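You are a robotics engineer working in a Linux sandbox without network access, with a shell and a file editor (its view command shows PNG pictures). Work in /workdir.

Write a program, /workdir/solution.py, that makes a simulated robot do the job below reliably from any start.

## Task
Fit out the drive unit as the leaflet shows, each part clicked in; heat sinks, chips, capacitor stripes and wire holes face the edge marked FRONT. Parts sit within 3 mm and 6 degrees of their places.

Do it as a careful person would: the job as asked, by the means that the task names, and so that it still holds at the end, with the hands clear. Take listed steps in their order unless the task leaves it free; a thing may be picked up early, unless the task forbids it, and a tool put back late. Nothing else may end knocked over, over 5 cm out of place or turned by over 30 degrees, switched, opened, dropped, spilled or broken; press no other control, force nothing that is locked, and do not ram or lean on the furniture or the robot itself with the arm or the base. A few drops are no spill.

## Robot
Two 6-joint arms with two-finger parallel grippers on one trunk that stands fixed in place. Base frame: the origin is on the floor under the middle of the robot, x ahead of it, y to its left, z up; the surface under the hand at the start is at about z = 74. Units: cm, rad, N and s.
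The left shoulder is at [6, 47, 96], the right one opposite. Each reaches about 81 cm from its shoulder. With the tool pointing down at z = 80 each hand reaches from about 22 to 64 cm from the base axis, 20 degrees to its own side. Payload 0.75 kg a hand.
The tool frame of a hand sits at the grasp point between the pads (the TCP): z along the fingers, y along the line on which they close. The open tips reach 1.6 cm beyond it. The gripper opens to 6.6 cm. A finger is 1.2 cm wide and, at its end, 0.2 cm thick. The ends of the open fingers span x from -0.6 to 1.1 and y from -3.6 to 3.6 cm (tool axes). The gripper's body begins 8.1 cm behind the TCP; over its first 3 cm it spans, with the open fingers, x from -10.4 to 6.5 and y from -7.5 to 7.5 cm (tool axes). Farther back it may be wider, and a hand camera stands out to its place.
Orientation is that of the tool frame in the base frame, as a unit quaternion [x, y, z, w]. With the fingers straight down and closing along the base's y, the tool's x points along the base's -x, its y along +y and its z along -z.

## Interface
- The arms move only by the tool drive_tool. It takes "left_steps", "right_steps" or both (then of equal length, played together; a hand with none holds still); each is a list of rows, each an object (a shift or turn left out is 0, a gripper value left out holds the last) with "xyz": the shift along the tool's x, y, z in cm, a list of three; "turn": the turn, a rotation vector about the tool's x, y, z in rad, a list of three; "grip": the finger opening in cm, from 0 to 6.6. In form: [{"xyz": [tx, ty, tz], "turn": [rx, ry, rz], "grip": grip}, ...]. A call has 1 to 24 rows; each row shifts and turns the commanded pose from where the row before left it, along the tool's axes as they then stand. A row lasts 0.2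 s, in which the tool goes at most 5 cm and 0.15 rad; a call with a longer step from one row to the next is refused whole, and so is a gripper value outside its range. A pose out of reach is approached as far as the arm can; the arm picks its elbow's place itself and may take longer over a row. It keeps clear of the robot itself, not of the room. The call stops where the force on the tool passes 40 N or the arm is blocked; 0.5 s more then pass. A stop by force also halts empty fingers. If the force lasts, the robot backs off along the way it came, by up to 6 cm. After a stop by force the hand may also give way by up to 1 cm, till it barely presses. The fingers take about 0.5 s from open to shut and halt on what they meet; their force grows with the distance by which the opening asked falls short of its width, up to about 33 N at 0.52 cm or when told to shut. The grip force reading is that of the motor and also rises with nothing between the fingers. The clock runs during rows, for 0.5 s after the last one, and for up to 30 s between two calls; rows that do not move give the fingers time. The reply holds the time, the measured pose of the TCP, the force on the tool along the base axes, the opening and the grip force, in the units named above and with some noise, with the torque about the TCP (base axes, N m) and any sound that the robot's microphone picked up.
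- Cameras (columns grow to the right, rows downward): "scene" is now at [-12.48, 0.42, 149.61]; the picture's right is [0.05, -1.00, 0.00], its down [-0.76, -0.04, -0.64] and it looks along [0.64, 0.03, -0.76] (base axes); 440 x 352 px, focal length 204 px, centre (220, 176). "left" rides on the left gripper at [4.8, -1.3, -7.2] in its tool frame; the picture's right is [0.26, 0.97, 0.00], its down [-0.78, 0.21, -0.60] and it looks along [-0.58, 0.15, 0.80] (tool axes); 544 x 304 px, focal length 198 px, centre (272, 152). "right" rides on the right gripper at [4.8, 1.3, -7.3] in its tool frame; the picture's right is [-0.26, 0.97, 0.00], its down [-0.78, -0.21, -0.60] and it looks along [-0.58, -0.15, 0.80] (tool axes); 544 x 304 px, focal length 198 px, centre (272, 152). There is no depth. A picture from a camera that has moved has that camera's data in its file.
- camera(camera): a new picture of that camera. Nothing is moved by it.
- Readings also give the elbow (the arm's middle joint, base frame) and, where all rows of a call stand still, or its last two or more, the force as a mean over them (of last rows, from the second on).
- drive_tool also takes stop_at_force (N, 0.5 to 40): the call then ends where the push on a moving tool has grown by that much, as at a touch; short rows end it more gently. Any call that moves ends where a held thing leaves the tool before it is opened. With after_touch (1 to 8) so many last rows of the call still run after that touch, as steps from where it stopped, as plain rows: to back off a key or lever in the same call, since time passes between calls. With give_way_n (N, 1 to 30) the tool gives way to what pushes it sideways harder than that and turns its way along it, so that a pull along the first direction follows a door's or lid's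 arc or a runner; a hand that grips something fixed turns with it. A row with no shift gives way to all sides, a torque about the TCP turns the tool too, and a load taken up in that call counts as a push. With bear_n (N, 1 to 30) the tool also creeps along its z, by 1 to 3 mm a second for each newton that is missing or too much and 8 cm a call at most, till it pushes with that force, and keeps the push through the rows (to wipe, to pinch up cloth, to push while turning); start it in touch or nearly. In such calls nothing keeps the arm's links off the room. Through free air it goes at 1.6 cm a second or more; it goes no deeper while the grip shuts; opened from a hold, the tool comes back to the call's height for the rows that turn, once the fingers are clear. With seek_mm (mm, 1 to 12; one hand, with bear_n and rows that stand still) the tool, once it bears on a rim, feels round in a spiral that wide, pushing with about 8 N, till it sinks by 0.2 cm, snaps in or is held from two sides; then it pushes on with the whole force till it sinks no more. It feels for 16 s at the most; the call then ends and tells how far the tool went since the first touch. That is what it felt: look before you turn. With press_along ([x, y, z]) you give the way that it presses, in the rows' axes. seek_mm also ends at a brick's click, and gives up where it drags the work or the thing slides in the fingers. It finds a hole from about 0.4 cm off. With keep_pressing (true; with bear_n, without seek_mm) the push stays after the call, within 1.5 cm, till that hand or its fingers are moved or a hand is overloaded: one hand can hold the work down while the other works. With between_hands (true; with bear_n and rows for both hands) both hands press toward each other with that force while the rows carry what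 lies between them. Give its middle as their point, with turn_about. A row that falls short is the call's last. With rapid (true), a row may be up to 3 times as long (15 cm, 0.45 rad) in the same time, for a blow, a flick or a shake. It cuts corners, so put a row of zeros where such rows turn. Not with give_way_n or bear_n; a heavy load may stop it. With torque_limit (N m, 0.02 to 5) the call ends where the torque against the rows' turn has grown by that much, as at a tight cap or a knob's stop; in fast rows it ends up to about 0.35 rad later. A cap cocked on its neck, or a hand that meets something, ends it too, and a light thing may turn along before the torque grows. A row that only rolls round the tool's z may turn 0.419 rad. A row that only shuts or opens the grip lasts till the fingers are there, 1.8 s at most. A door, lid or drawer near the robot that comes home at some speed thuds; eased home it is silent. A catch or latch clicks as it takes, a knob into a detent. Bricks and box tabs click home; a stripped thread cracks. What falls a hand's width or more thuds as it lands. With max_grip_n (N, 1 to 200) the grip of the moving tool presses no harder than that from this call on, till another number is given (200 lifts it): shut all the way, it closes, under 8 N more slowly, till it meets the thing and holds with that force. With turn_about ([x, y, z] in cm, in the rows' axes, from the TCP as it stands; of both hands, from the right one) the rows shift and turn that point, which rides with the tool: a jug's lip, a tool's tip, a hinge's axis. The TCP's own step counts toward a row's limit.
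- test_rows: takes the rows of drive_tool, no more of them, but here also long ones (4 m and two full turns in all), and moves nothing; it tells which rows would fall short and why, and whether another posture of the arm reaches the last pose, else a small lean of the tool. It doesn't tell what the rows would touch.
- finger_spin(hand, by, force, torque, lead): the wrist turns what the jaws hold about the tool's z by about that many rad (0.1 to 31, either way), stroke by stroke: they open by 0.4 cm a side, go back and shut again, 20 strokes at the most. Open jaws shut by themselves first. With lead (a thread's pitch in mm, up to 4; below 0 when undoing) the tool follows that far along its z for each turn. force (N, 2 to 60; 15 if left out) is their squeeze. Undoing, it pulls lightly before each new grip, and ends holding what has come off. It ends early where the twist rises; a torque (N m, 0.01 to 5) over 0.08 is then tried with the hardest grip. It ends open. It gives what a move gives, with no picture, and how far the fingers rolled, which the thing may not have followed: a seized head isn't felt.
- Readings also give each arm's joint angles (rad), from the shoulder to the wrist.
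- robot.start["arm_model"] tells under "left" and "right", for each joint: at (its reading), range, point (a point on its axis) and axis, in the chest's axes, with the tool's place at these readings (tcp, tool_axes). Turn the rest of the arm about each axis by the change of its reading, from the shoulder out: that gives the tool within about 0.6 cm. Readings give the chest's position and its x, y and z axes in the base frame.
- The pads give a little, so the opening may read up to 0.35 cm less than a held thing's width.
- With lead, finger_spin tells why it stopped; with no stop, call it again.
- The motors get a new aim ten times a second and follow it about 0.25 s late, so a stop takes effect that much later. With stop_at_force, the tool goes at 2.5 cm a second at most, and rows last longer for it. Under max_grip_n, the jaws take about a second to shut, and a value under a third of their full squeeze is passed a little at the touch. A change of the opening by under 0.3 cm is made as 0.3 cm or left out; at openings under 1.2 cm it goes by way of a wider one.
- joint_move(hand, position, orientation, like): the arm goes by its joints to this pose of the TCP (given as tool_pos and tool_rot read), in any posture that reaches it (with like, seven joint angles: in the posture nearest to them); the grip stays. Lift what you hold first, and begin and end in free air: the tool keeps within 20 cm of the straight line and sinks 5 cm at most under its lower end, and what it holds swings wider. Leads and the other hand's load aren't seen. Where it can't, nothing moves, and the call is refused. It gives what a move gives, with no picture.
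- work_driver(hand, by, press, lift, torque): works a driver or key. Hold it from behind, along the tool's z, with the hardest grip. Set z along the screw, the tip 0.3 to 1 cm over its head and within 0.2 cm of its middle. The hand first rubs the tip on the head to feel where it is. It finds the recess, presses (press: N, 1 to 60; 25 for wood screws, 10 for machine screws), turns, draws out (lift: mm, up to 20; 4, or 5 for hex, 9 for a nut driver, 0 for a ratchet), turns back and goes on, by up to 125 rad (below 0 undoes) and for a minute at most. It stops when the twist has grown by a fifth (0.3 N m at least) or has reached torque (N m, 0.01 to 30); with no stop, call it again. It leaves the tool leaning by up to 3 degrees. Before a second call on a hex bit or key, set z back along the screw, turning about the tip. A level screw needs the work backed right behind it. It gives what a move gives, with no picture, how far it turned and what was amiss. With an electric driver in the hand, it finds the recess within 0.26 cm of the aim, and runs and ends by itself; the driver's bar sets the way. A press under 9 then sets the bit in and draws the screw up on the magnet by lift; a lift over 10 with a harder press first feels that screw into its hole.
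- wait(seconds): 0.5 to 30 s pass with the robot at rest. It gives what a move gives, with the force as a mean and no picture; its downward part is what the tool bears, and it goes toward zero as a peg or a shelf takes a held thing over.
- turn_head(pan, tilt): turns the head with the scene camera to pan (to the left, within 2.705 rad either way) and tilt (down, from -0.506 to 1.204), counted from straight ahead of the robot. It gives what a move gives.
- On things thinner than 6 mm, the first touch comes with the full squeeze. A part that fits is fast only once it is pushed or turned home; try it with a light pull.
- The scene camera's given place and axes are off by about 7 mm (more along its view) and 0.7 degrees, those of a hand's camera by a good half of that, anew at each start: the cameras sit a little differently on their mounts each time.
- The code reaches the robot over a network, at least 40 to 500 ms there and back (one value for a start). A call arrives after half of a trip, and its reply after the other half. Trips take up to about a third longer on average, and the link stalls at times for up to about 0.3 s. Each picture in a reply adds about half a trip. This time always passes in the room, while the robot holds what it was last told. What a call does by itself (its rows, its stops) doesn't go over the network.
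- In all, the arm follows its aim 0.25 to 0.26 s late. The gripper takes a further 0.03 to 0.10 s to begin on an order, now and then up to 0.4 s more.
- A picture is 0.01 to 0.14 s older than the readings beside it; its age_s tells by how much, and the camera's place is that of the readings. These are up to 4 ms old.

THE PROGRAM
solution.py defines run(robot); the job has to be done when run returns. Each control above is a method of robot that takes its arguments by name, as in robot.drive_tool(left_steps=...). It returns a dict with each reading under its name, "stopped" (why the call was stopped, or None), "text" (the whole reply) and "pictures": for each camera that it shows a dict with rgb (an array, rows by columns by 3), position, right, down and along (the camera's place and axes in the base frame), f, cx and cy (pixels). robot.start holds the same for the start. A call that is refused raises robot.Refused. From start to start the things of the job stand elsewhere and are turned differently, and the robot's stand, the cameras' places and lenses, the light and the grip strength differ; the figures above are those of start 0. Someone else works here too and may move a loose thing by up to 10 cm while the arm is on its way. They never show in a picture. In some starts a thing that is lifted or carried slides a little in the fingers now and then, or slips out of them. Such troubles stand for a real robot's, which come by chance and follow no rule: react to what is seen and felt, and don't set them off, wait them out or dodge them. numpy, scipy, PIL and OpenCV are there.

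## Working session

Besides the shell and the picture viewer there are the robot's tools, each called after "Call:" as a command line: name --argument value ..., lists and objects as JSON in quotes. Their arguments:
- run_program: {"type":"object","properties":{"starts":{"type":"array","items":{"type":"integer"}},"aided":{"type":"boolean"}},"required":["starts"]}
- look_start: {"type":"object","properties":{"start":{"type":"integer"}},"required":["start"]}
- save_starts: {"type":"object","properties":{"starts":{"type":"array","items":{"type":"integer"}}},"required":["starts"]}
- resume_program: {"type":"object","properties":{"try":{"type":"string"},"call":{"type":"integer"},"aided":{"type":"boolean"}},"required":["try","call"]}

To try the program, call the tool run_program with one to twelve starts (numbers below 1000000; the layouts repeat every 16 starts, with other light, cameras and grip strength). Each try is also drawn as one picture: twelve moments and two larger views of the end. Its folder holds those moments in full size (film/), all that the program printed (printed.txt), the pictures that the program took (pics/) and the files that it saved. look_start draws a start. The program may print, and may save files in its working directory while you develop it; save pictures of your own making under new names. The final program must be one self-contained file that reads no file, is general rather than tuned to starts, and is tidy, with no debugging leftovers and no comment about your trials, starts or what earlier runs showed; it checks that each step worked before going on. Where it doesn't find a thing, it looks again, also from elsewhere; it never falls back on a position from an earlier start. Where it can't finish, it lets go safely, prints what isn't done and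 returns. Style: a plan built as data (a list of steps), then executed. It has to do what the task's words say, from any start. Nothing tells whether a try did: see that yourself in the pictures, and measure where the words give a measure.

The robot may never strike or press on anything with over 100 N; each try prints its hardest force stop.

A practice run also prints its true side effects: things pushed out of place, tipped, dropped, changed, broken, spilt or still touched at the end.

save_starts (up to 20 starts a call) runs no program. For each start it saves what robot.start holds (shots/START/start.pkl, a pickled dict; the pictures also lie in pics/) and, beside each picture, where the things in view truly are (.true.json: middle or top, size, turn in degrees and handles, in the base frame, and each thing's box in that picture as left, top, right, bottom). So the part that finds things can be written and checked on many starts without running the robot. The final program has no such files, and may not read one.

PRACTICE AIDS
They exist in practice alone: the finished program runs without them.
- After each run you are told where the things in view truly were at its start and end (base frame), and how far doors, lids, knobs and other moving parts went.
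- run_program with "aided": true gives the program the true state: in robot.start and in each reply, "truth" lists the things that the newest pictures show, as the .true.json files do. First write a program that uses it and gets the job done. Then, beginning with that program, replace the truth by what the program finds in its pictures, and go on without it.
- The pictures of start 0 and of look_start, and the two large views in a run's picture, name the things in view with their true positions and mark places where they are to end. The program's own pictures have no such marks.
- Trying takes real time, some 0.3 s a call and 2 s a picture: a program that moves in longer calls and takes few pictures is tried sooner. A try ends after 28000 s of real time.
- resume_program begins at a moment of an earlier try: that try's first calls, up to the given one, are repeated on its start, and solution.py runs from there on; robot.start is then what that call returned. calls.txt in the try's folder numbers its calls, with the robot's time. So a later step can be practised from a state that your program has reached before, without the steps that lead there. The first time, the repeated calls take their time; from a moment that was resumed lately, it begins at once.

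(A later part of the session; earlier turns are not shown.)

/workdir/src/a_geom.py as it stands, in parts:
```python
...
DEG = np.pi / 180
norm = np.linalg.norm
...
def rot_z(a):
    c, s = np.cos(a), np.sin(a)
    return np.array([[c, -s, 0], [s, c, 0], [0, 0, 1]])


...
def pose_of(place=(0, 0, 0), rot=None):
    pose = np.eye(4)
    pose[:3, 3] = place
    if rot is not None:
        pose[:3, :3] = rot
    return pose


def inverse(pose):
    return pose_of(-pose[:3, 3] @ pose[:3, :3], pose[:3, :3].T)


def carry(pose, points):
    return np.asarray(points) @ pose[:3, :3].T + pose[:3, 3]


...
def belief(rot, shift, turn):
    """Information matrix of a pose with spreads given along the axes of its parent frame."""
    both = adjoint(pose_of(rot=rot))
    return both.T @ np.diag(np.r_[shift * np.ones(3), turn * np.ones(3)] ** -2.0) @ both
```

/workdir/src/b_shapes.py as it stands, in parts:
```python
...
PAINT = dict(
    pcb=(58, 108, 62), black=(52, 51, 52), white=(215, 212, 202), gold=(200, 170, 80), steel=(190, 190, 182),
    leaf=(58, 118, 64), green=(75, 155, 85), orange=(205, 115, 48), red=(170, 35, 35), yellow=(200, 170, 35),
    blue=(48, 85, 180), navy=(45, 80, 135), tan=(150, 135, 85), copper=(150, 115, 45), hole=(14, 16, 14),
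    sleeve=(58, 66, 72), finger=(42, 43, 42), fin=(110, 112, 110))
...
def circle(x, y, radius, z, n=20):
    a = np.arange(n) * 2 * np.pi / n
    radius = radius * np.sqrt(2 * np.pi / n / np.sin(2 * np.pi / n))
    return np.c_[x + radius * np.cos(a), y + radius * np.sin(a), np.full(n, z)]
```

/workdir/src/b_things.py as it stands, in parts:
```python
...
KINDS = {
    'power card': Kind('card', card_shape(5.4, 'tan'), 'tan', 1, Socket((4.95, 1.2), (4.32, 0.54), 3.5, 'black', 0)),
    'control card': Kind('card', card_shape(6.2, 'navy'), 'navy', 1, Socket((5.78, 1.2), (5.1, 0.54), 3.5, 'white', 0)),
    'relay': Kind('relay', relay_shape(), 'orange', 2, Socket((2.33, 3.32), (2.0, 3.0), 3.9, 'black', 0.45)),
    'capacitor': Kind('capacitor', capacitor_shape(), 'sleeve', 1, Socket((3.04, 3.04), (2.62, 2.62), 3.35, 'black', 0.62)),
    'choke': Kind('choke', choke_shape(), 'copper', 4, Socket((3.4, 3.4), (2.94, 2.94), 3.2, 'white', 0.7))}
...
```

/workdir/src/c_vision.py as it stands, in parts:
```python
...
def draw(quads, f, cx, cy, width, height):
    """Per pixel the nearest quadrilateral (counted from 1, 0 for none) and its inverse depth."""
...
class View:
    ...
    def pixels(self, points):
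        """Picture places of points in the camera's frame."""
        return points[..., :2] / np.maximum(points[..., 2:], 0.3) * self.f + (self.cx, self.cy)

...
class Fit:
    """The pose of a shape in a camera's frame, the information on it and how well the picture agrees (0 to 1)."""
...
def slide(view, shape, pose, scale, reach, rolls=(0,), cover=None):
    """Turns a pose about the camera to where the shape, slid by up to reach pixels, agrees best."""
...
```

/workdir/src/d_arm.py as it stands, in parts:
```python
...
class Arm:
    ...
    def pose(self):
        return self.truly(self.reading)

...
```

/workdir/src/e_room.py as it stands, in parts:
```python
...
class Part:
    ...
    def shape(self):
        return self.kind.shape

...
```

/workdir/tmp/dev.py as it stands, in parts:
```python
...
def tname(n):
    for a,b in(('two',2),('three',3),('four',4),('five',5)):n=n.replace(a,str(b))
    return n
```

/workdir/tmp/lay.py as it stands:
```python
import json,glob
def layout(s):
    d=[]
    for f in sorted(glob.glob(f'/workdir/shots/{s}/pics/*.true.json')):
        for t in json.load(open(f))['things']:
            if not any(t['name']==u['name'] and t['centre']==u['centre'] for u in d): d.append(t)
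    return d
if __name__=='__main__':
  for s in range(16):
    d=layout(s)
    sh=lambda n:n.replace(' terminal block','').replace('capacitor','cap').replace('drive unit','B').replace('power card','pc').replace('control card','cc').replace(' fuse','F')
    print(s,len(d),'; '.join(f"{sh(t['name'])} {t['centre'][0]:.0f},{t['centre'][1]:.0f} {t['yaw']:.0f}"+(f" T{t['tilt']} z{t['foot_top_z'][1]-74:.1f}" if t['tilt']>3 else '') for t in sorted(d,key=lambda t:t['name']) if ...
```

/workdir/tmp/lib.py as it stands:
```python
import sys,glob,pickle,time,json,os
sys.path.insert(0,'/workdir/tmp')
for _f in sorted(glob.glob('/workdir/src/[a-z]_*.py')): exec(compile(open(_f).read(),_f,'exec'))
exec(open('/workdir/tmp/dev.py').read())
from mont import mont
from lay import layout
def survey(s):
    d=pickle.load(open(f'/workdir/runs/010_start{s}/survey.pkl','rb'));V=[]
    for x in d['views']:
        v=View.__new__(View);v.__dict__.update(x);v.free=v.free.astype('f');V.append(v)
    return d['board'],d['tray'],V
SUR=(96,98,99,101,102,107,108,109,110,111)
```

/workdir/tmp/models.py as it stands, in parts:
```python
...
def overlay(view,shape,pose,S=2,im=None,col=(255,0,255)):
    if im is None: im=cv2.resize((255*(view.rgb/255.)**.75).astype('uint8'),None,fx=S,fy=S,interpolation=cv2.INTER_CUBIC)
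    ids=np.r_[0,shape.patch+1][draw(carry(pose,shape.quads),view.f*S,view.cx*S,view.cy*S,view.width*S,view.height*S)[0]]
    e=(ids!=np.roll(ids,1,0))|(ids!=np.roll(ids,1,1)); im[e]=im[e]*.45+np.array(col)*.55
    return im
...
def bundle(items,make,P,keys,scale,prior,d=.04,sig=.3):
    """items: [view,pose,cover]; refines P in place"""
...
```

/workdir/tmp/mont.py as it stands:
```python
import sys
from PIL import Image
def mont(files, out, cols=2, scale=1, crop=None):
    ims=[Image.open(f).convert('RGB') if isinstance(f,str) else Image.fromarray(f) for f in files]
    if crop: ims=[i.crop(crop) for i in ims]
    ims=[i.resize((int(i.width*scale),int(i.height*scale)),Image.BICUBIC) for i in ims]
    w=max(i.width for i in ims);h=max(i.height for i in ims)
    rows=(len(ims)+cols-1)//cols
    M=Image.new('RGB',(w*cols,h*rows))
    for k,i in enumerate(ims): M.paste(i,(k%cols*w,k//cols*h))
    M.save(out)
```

View /workdir/tmp/a.png

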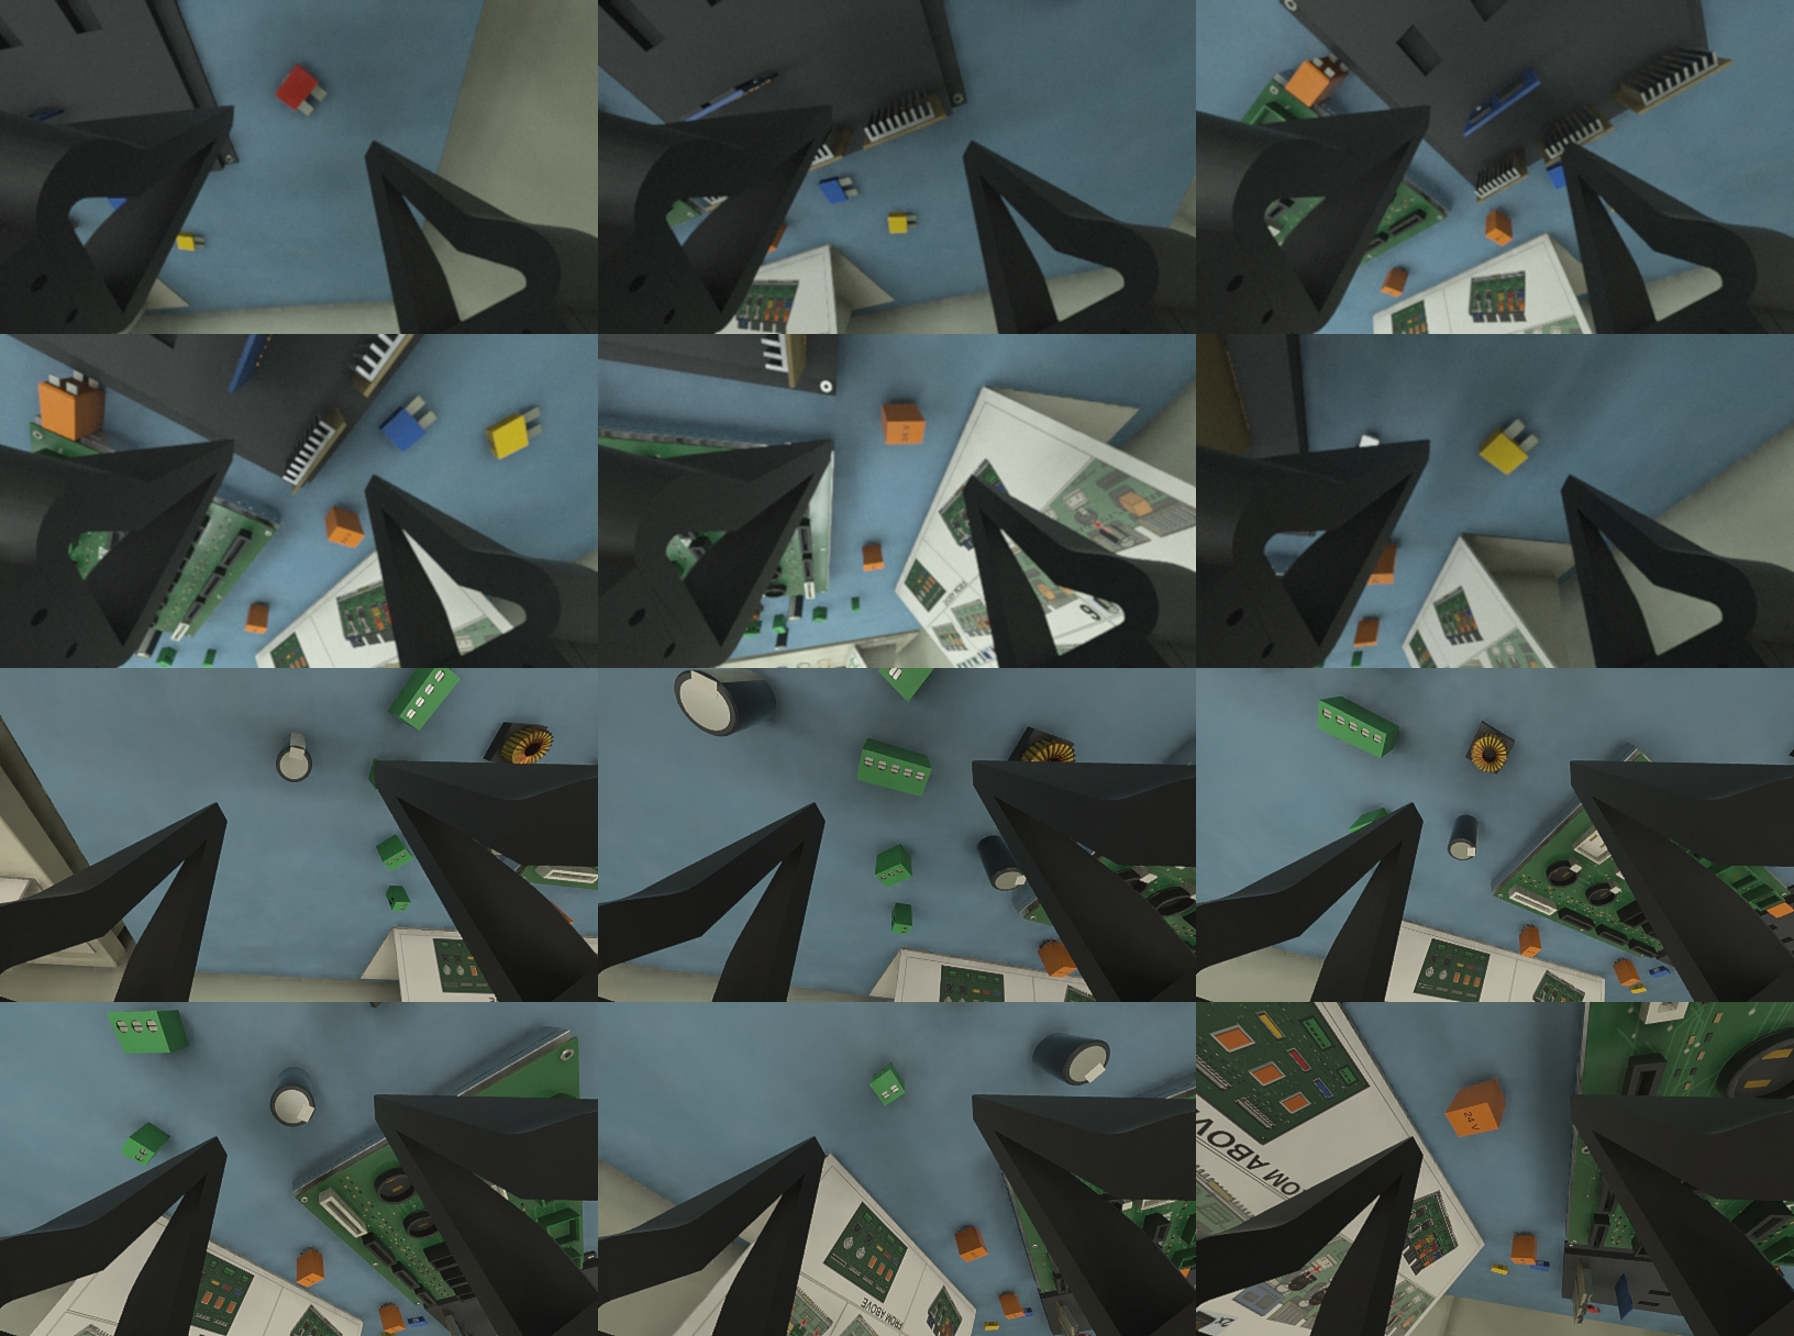

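```bash
cd /workdir && cat > tmp/t3.py <<'E'
exec(open('/workdir/tmp/lib.py').read())
D={};crops=[];rng=np.random.default_rng(0)
for s in SUR:
    b,t,V=survey(s);mats={}
    for v in V[1:]:
        a=v.rgb.astype('f');m=(a[...,2]>a[...,0]*1.2)&(a[...,1]>a[...,0]*1.1)&(a[...,2]>a[...,1]*.98)&(v.free>0)&(a[...,2]>60)
        mat=np.median(a[m],0);mats.setdefault(v.hand,[]).append(mat)
        D.setdefault('mat',[]).append((a[m][rng.integers(0,m.sum(),20)],mat))
        for x in v.truth:
            n=tname(x['name'])
            if n not in KINDS or norm(v.pose[:3,3]-x['centre'])>22:continue
            S=KINDS[n].shape;Q=rot_z(x['yaw']*DEG)
            uv=v.pixels(carry(inverse(v.pose),x['centre'])).astype(int)
            if not(30<uv[0]<514 and 30<uv[1]<274) or v.free[uv[1]-20:uv[1]+20,uv[0]-20:uv[0]+20].min()<1:continue
            if x['tilt']>4:
                if 'fuse' in n:
                    p=a[uv[1]-12:uv[1]+12,uv[0]-12:uv[0]+12].reshape(-1,3);k=np.array(PAINT[n.split()[0]]);c=p@k/norm(p,axis=1)/norm(k);p=p[np.argsort(-c)[:150]];D.setdefault(n.split()[0],[]).append((p[rng.integers(0,150,20)],mat))
                continue
            P=pose_of(x['centre']-Q@(S.middle*(0,0,1)),Q);T=inverse(v.pose)@P
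            F=Fit(v,S,slide(v,S,T,1,8)[1],(1,1,1),belief(Q,(.3,.3,.15),(.02,.02,.02)),T)
            ids=np.r_[-1,S.patch][draw(carry(F.pose,S.quads),v.f,v.cx,v.cy,v.width,v.height)[0]]
            if n=='choke':crops.append(v.rgb[uv[1]-30:uv[1]+30,uv[0]-30:uv[0]+30])
            for pn in set(S.paints):
                mk=cv2.erode(np.isin(ids,[i for i,q in enumerate(S.paints) if q==pn]).astype('uint8'),np.ones((3,3)))*v.free>0
                if mk.sum()>5:D.setdefault(pn,[]).append((a[mk][rng.integers(0,mk.sum(),20)],mat))
    print(s,{k:(np.mean(x,0).round(),np.std(x,0).round()[2]) for k,x in mats.items()})
pickle.dump(D,open('tmp/cols.pkl','wb'))
M=np.mean([m for _,m in D['mat']],0);print(M)
ims=[]
for wb in(0,1):
    im=np.full((800,800,3),255,'uint8')
    for k,L in D.items():
        c=np.vstack([p*((M/m) if wb else 1) for p,m in L]);lg=np.log(c+12);u=(lg[:,0]-lg[:,1]);w=lg[:,2]-(lg[:,0]+lg[:,1])/2
        for a,b,cc in zip(u,w,c):cv2.circle(im,(int(300+a*300),int(330-b*300)),1,[int(q) for q in PAINT.get(k,(90,160,200))],-1)
        if wb:print(k,len(c),np.median(c,0).round(),'uv',np.median(u).round(2),np.median(w).round(2),'sd',(np.diff(np.percentile(u,[16,84]))/2),np.diff(np.percentile(w,[16,84]))/2,'L',np.percentile(c.mean(1),[5,25,50,75,95]).round())
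    ims.append(im)
mont(ims,'tmp/a.png',2,.8);mont(crops[:16],'tmp/b.png',8,3)
E
python3 tmp/t3.py
```

```text
96 {'left': (array([ 98., 117., 125.], dtype=float32), np.float32(5.0)), 'right': (array([ 83., 110., 120.], dtype=float32), np.float32(8.0))}
98 {'left': (array([107., 128., 136.], dtype=float32), np.float32(8.0)), 'right': (array([ 89., 111., 121.], dtype=float32), np.float32(9.0))}
99 {'left': (array([100., 128., 142.], dtype=float32), np.float32(8.0)), 'right': (array([112., 144., 157.], dtype=float32), np.float32(9.0))}
101 {'left': (array([ 82., 107., 116.], dtype=float32), np.float32(8.0)), 'right': (array([ 89., 109., 115.], dtype=float32), np.float32(7.0))}
102 {'left': (array([ 80., 103., 110.], dtype=float32), np.float32(6.0)), 'right': (array([ 89., 114., 125.], dtype=float32), np.float32(6.0))}
107 {'left': (array([ 86., 109., 123.], dtype=float32), np.float32(7.0)), 'right': (array([ 94., 119., 133.], dtype=float32), np.float32(6.0))}
108 {'left': (array([104., 124., 129.], dtype=float32), np.float32(8.0)), 'right': (array([103., 127., 136.], dtype=float32), np.float32(10.0))}
109 {'left': (array([ 94., 113., 123.], dtype=float32), np.float32(6.0)), 'right': (array([ 93., 119., 133.], dtype=float32), np.float32(8.0))}
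110 {'left': (array([ 95., 121., 129.], dtype=float32), np.float32(8.0)), 'right': (array([105., 130., 142.], dtype=float32), np.float32(9.0))}
111 {'left': (array([ 85., 106., 112.], dtype=float32), np.float32(6.0)), 'right': (array([104., 123., 128.], dtype=float32), np.float32(9.0))}
[ 94.2  117.54 127.32]
mat 4380 [ 94. 118. 127.] uv -0.2 0.17 sd [0.02] [0.02] L [ 86. 105. 113. 119. 130.]
red 340 [155.  52.  42.] uv 0.97 -0.65 sd [0.11] [0.09] L [ 68.  76.  84.  88. 143.]
tan 1620 [70. 64. 46.] uv 0.08 -0.28 sd [0.02] [0.06] L [ 30.  42.  60. 105. 131.]
fin 1620 [32. 32. 29.] uv -0.0 -0.05 sd [0.04] [0.05] L [13. 24. 31. 39. 54.]
white 2060 [166. 165. 150.] uv 0.0 -0.07 sd [0.01] [0.04] L [107. 139. 161. 181. 206.]
navy 480 [45. 58. 82.] uv -0.21 0.36 sd [0.08] [0.1] L [ 34.  44.  61.  91. 121.]
black 1920 [49. 50. 48.] uv -0.03 -0.01 sd [0.03] [0.04] L [28. 39. 49. 57. 73.]
orange 720 [162.  96.  43.] uv 0.44 -0.85 sd [0.06] [0.25] L [ 57.  76. 100. 112. 126.]
yellow 260 [190. 163.  42.] uv 0.14 -1.25 sd [0.01] [0.17] L [ 71. 126. 132. 136. 147.]
sleeve 760 [47. 61. 66.] uv -0.2 0.18 sd [0.03] [0.03] L [34. 45. 58. 68. 76.]
steel 1500 [134. 137. 120.] uv -0.02 -0.09 sd [0.02] [0.04] L [ 73. 107. 130. 148. 189.]
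copper 780 [103.  81.  38.] uv 0.2 -0.69 sd [0.11] [0.19] L [ 30.  54.  74.  95. 128.]
hole 920 [23. 16. 13.] uv 0.19 -0.2 sd [0.17] [0.15] L [12. 15. 17. 21. 37.]
green 740 [ 66. 117.  69.] uv -0.51 -0.2 sd [0.06] [0.06] L [ 49.  63.  84.  94. 107.]
blue 240 [ 48.  80. 132.] uv -0.44 0.68 sd [0.06] [0.05] L [ 66.  73.  87.  93. 100.]
```

View /workdir/tmp/a.png

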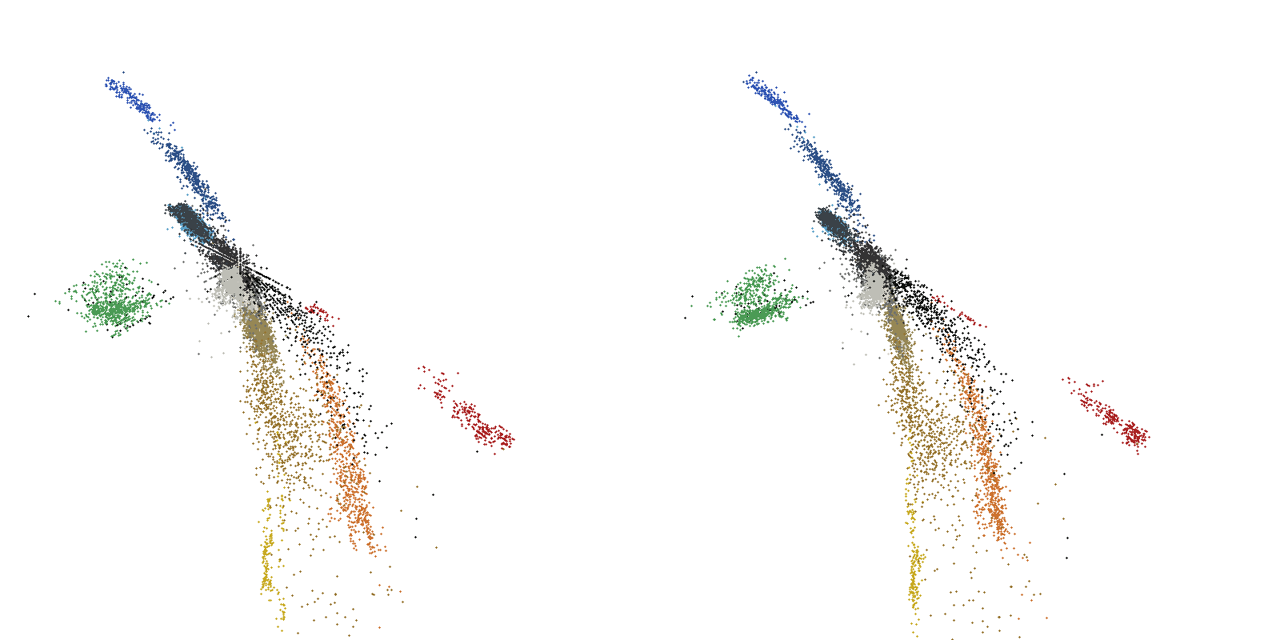

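View /workdir/tmp/b.png

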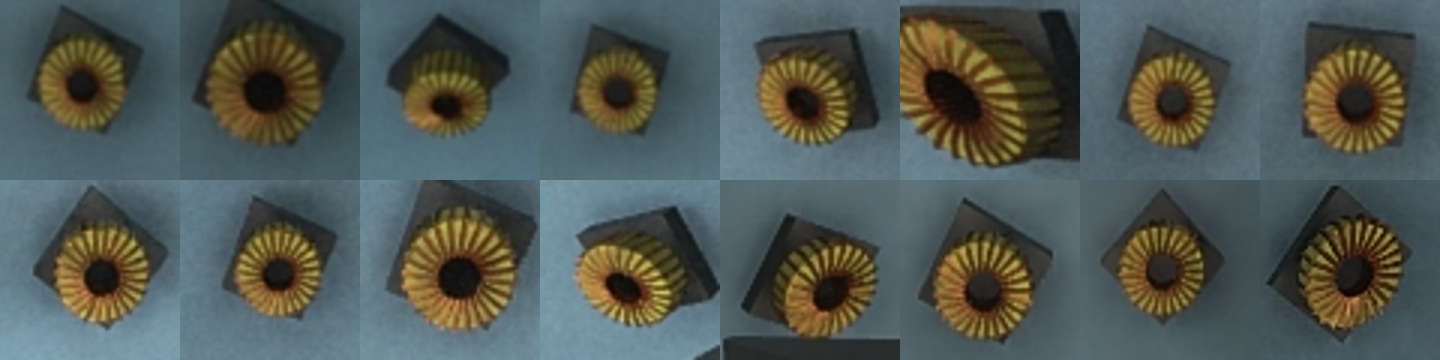

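```bash
cd /workdir && cat tmp/parts.py | head -60; grep -n "def bundle" -A45 tmp/models.py; cat tmp/fitparts.py
```

```text
exec(open('/workdir/tmp/models.py').read())
PAINT.update(copper=(150,115,45),green=(75,155,85),tan=(150,135,85),navy=(45,80,135),sleeve=(58,66,72))
PP={
'power card':dict(L=5.4,t=.26,H=5.2,tabl=4.1,tabh=1.,sl=4.3,s0=1.8,s1=4.9,sb=.2,sd=.94,ft=.13,gl=3.6,g0=.05,g1=.9),
'control card':dict(L=6.2,t=.26,H=5.2,tabl=4.9,tabh=1.,ax=-1.3,al=2.,a0=3.,a1=4.2,bx=1.4,bl=2.,b0=3.,b1=4.2,cd=.24,gl=4.4,g0=.05,g1=.9),
'relay':dict(W=1.8,D=2.8,H=3.6,b=.6,px=.45,py=.95,pw=.4,pt=.1),
'capacitor':dict(R=1.15,H=3.95,c=.12,r=.87,sw=.75,sd=1.2,s0=.3,ti=.55,th=4.0),
'choke':dict(W=2.8,b=.9,R=1.25,H=2.4,c=.2,r=.42),
'fuse':dict(W=2.9,D=.9,H=3.3,b=1.2,px=.8,pw=.8,pt=.12),
'block':dict(D=1.8,H=2.6,p=.76,e=.2,sy=.2,sr=.26,hw=.45,h0=1.,h1=1.8),
}
try:
    for k,v in json.load(open('/workdir/tmp/PP.json')).items(): PP[k].update(v)
except FileNotFoundError: pass
def front(x,y,w,z0,z1): return np.array([[x-w/2,y,z0],[x+w/2,y,z0],[x+w/2,y,z1],[x-w/2,y,z1]])
def part_dev(kind,P,arg=None):
    s=Shape();globals().update({'_'+k:v for k,v in P.items()})
    if 'card' in kind:
        paint='tan' if kind[0]=='p' else 'navy'
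        s.box(0,0,(_L,_t),_tabh,_H,paint);s.box(0,0,(_tabl,_t),0,_tabh,paint)
        if kind[0]=='p':
            s.box(0,-_t/2-_sb/2,(_sl,_sb),_s0,_s1,'fin','white')
            for x in np.linspace(-1,1,9)*(_sl-_ft)/2: s.box(x,-_t/2-(_sb+_sd)/2,(_ft,_sd-_sb),_s0,_s1,'fin','white')
        else:
            s.box(_ax,-_t/2-_cd/2,(_al,_cd),_a0,_a1,'black');s.box(_bx,-_t/2-_cd/2,(_bl,_cd),_b0,_b1,'black')
    if kind=='relay':
        s.box(0,0,(_W,_D),_b,_H,'orange')
        for x in(-_px,_px):
            for y in(-_py,_py): s.box(x,y,(_pw,_pt),0,_b,'steel')
    if kind=='capacitor':
        s.band(circle(0,0,_R,0),circle(0,0,_R,_H-_c),'sleeve',2);s.band(circle(0,0,_R,_H-_c),circle(0,0,_R-_c,_H),'black',4);s.band(circle(0,0,_R-_c,_H),circle(0,0,_r,_H),'black',20)
        s.cap(circle(0,0,_r,_H),'steel');s.cap(circle(0,0,_R,0)[::-1],'black')
        s.box(0,-_sd+.1,(_sw,.2),_s0,_th-.1,'steel');s.box(0,-(_sd+_ti)/2,(_sw,_sd-_ti),_th-.1,_th,'steel','white')
    if kind=='choke':
        s.box(0,0,(_W,_W),0,_b,'black')
        s.band(circle(0,0,_R,_b),circle(0,0,_R,_H-_c),'copper',2,.8);s.band(circle(0,0,_R,_H-_c),circle(0,0,_R-_c,_H),'copper',4);s.band(circle(0,0,_R-_c,_H),circle(0,0,_r,_H),'copper',4)
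        s.band(circle(0,0,_r,_H),circle(0,0,_r,_b),'hole',20)
    if kind=='fuse':
        s.box(0,0,(_W,_D),_b,_H,arg)
        for x in(-_px,_px): s.box(x,0,(_pw,_pt),0,_b,'steel')
    if kind=='block':
        s.box(0,0,(arg*_p+_e,_D),0,_H,'green')
        for x in (np.arange(arg)-(arg-1)/2)*_p:
            s.cap(circle(x,_sy,_sr,_H+.01,8),'steel');s.add([front(x,-_D/2-.01,_hw,_h0,_h1)],'hole')
    return s.done()
N={'two':2,'three':3,'four':4,'five':5}
def kind_of(name):
    if 'fuse' in name:return 'fuse',name.split()[0]
    if 'block' in name:return 'block',N[name.split('-')[0]]
    return name,None
70:def bundle(items,make,P,keys,scale,prior,d=.04,sig=.3):
71-    """items: [view,pose,cover]; refines P in place"""
72-    S=[make(P)]+[make({**P,k:P[k]+d}) for k in keys];n=len(keys);H=np.zeros((n,n));G=np.zeros(n)
73-    for v,T,cov in items:
74-        sk=Sketch(v,S[0],T,scale,v.window(carry(T,S[0].corners),scale),cov)
75-        vv,uu,pts,sl=sk.slopes(T)
76-        if len(uu)<50:continue
77-        col=sk.colours.copy();isg=np.array([1,1]+[p=='pcb' for p in S[0].paints],'f')
78-        sh0=sk.shares(S[0],T)[0];ispcb=isg.copy();ispcb[:2]=0;isout=isg*0;isout[0]=1
79-        fl=[spread(sk.seen,(grow(1-(sh0@a).reshape(sk.free.shape),1)<.01)*sk.free) for a in(isout,ispcb)]
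80-        C=np.c_[col,isout,ispcb].astype('f')
81-        def img(sh):
82-            a=(sh@C).reshape(*sk.free.shape,5)
83-            return detail(blur(a[...,:3]+a[...,3:4]*fl[0]+a[...,4:]*fl[1],.55))[vv,uu]
84-        i0=img(sh0)
85-        J=np.concatenate([-sl,np.stack([(img(sk.shares(s,T)[0])-i0)/d for s in S[1:]],-1)],-1)
86-        r=detail(sk.seen)-sk.model;w=np.repeat(.15/(25+cv2.blur((r*r).sum(2),(5,5))[vv,uu]),3)
87-        J=J.reshape(-1,n+6).astype(float);A=(J*w[:,None]).T@J;b=(J*w[:,None]).T@r[vv,uu].ravel()
88-        K=A[6:,:6]@np.linalg.inv(A[:6,:6]+prior);H+=A[6:,6:]-K@A[:6,6:];G+=b[6:]-K@b[:6]
89-    dd=np.linalg.solve(H+np.eye(n)/sig**2,G)*1.4
90-    for k,x in zip(keys,dd):P[k]=round(float(P[k]+np.clip(x,-.2,.2)),3)
91-    return dict(zip(keys,np.sqrt(np.diag(np.linalg.inv(H+np.eye(n)/sig**2))).round(3))),np.abs(dd).max()
exec(open('/workdir/tmp/parts.py').read())
G={}
for r in('006_start7','006_start13'):
    for l in pickle.load(open(f'runs/{r}/log.pkl','rb')):
        if l.get('thing') and not(r[-1]=='3' and l['cam']=='right') and not (r[-1]=='7' and l['tag']=='yellow fuse'):
            G.setdefault(kind_of(l['tag'])[0],[]).append(mkview(r,l))
def tray_cover(v,T):
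    s=Shape();s.cap(oblong(0,0,(4.9 if v.kind[0]=='p' else 5.8,1.6),.9),'black');return None
ims=[]
for kind in sys.argv[1].split(','):
    V=G[kind];P=PP[kind]
    def mk(P,a):
        if 'card' in kind: return part_dev(kind,{**P,'tabl':.01},a)
        return part_dev(kind,P,a)
    for v in V:
        th=v.l['thing'];v.kind,v.arg=kind_of(v.l['tag']);S=mk(P,v.arg);mid=(S.low+S.high)/2
        best=(-9,)
        if th['tilt']<10: Rs=[rot_z(th['yaw']*DEG+k*np.pi/2) for k in range(4)]
        else:
            h=th['foot_top_z'][1]-th['foot_top_z'][0]
            B0=rot_x(np.pi/2) if kind=='fuse' or h>2.3 else rot_y(np.pi/2)
            Rs=[rot_z(th['yaw']*DEG+k*np.pi/2)@B0 for k in range(4)]
        for k,R in enumerate(Rs):
            W=pose_of(th['centre']-R@mid,R);T=inverse(v.pose)@W;v.pr=belief(R,(1,1,.5),(.05,.05,.2))
            T=slide(v,S,T,2,30)[1];F=Fit(v,S,T,(2,2,1,1),v.pr)
            if F.match>best[0]:best=(F.match,F.pose,k,v.pr)
        v.match,v.T,v.k,v.pr=best
    print(kind,[v.k for v in V],np.round([v.match for v in V],2))
    fixed={'power card':'L H tabl gl g0 g1','control card':'L H tabl gl g0 g1','relay':'D H','capacitor':'th','choke':'W','fuse':'W H','block':'D'}[kind].split()
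    keys=[k for k in P if k not in fixed]
    for it in range(6):
        for a in {v.arg for v in V}:
            g=[v for v in V if v.arg==a and v.match>.55];S=mk(P,a)
            for v in g:
                F=Fit(v,S,v.T,(1,1),v.pr);v.T,v.match=F.pose,F.match
            s,m=bundle([(v,v.T,None) for v in g],lambda P:mk(P,a),P,keys,1,np.diag([1,1,1,100,100,100.]),d=.04*(-1)**it,sig=.1)
    print(P,np.round([v.match for v in V],2))
    for v in V[::max(1,len(V)//8)][:8]:
        S=mk(P,v.arg);u=v.pixels(carry(v.T,(S.low+S.high)/2))*2
        ims.append(cv2.getRectSubPix(overlay(v,S,v.T),(200,180),tuple(u))[::-1,::-1])
json.dump(PP,open('tmp/PP.json','w'));mont(ims,'tmp/a.png',8,1)
```

```bash
cd /workdir && sed -n '/^def bundle/,/return dict(zip/p' tmp/models.py > tmp/bundle.py && cat > tmp/t4.py <<'E'
exec(open('/workdir/tmp/lib.py').read());exec(open('tmp/bundle.py').read())
def items(name,far=19):
    out=[]
    for s in SUR:
        b,t,V=survey(s)
        for v in V[1:]:
            for x in v.truth:
                n=tname(x['name'])
                if n!=name or norm(v.pose[:3,3]-x['centre'])>far or x['tilt']>4:continue
                S=KINDS[n].shape;Q=rot_z(x['yaw']*DEG)
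                uv=v.pixels(carry(inverse(v.pose),x['centre'])).astype(int)
                if not(30<uv[0]<514 and 30<uv[1]<274) or v.free[uv[1]-25:uv[1]+25,uv[0]-25:uv[0]+25].min()<1:continue
                P=pose_of(x['centre']-Q@(S.middle*(0,0,1)),Q);T=inverse(v.pose)@P;pr=belief(Q,(.3,.3,.15),(.01,.01,.012))
                F=Fit(v,S,slide(v,S,T,1,8)[1],(1,1,1),pr,T);out.append([v,F.pose,T,pr,F.match])
    return out
if __name__=='__main__':
    I=items('choke');print(len(I),np.round([i[4] for i in I],2));ims=[]
    for v,T,*_ in I:
        a=np.arange(720)*np.pi/360;p=np.c_[np.cos(a),np.sin(a),a*0+2.4]*(.9,.9,1)
        g=cv2.remap(v.rgb,(v.pixels(carry(T,p))-.5).astype('f')[None],None,cv2.INTER_CUBIC)[0,:,1];f=np.fft.rfft(g);k=12+np.abs(f[12:]).argmax();print(k,round(np.angle(f[k]),1),end='; ')
    for name in('choke','capacitor'):
        I=items(name);I.sort(key=lambda i:i[1][2,3]);S=KINDS[name].shape
        for v,T,*_ in I[:5]:
            u=v.pixels(carry(T,S.middle))*3;ims.append(cv2.getRectSubPix(overlay(v,S,T,3),(300,300),tuple(u)))
    mont(ims,'tmp/a.png',5,1)
E
python3 tmp/t4.py
```

```text
20 [0.66 0.77 0.45 0.61 0.67 0.56 0.58 0.34 0.57 0.59 0.4  0.59 0.51 0.65 0.68 0.59 0.61 0.72 0.67 0.7 ]
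25 0.1; 19 -2.5; 21 0.9; 24 1.3; 23 2.1; 25 -0.3; 24 1.1; 24 0.4; 20 0.4; 24 1.1; 23 -1.9; 21 2.7; 20 2.5; 24 1.3; 24 1.3; 24 1.4; 21 -1.8; 23 1.5; 23 -1.0; 25 2.4; 
```

View /workdir/tmp/a.png

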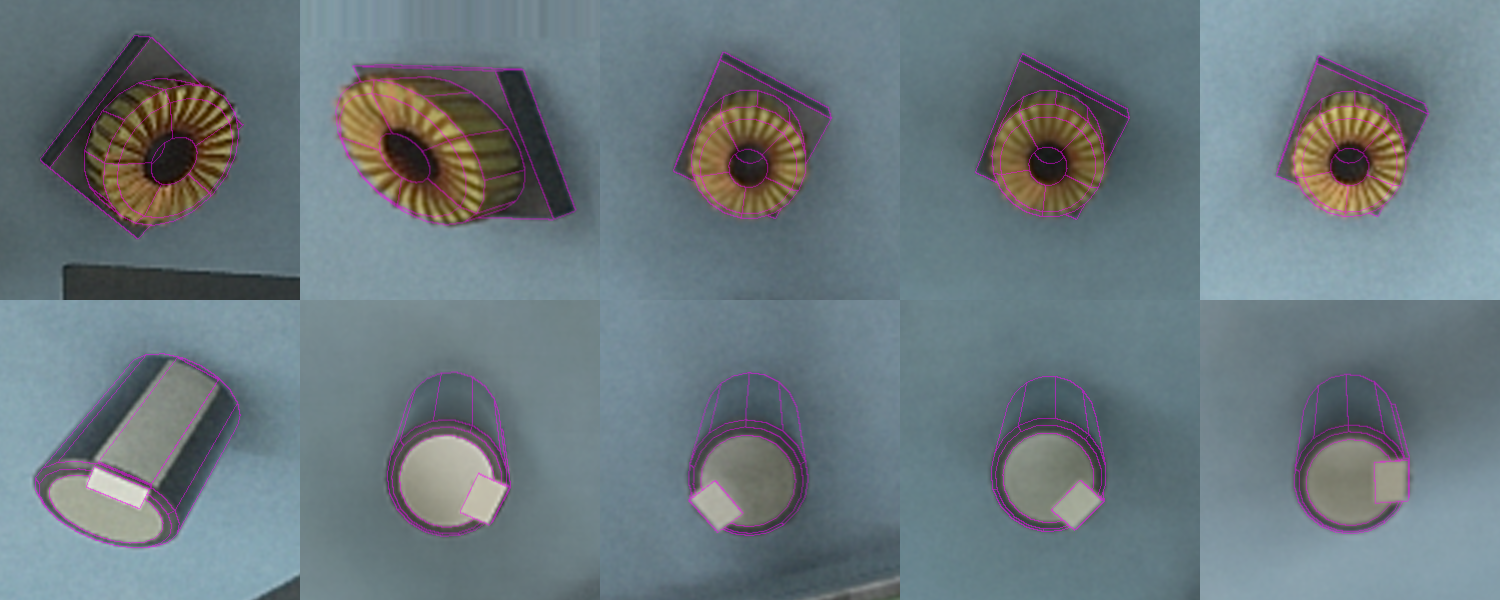

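```bash
cd /workdir && cat > tmp/t2.py <<'E'
exec(open('/workdir/tmp/lib.py').read())
ims=[]
for z in(1.3,.4):
    g=np.stack(np.meshgrid(np.arange(-14,14,.04),np.arange(14,-14,-.04)),-1);acc=0;W=0
    for s in SUR:
        b,t,V=survey(s)
        for v in V[1:]:
            if norm(v.pose[:3,3]-t[:3,3])>30:continue
            p=carry(inverse(v.pose)@t,np.dstack([g,np.full(g.shape[:2],z)]));uv=v.pixels(p).astype('f')-.5
            w=cv2.remap(v.free,uv,None,cv2.INTER_NEAREST)*(p[...,2]>3)/norm(p,axis=2)**4
            acc=acc+cv2.remap(v.rgb,uv,None,cv2.INTER_LINEAR)*w[...,None];W=W+w[...,None]
    im=(255*(acc/W/160).clip(0,1)**.8).astype('uint8');im[::50,::4]=255;im[::4,::50]=255;ims.append(im);print((acc/W)[350,500])
mont(ims,'tmp/a.png',2,1)
for s in range(16):
    print(s,[(t['name'],t['centre'],t['tilt'],t['foot_top_z']) for t in layout(s) if 4<t['tilt']<87 or t['tilt']>93 or (t['foot_top_z'][0]>74.15 and 'card' not in t['name'])])
E
python3 tmp/t2.py
```

```text
[64.27 64.95 63.05]
[60.89 62.08 60.31]
0 [('red fuse', [38.7, 35.4, 75.7], 90, [75.3, 76.2])]
1 []
2 []
3 []
4 []
5 []
6 []
7 []
8 []
9 [('relay', [43.6, 18.2, 76.2], 0, [74.4, 78.0])]
10 []
11 []
12 []
13 []
14 [('yellow fuse', [49.1, 34.7, 75.7], 90, [75.3, 76.2])]
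15 []
```

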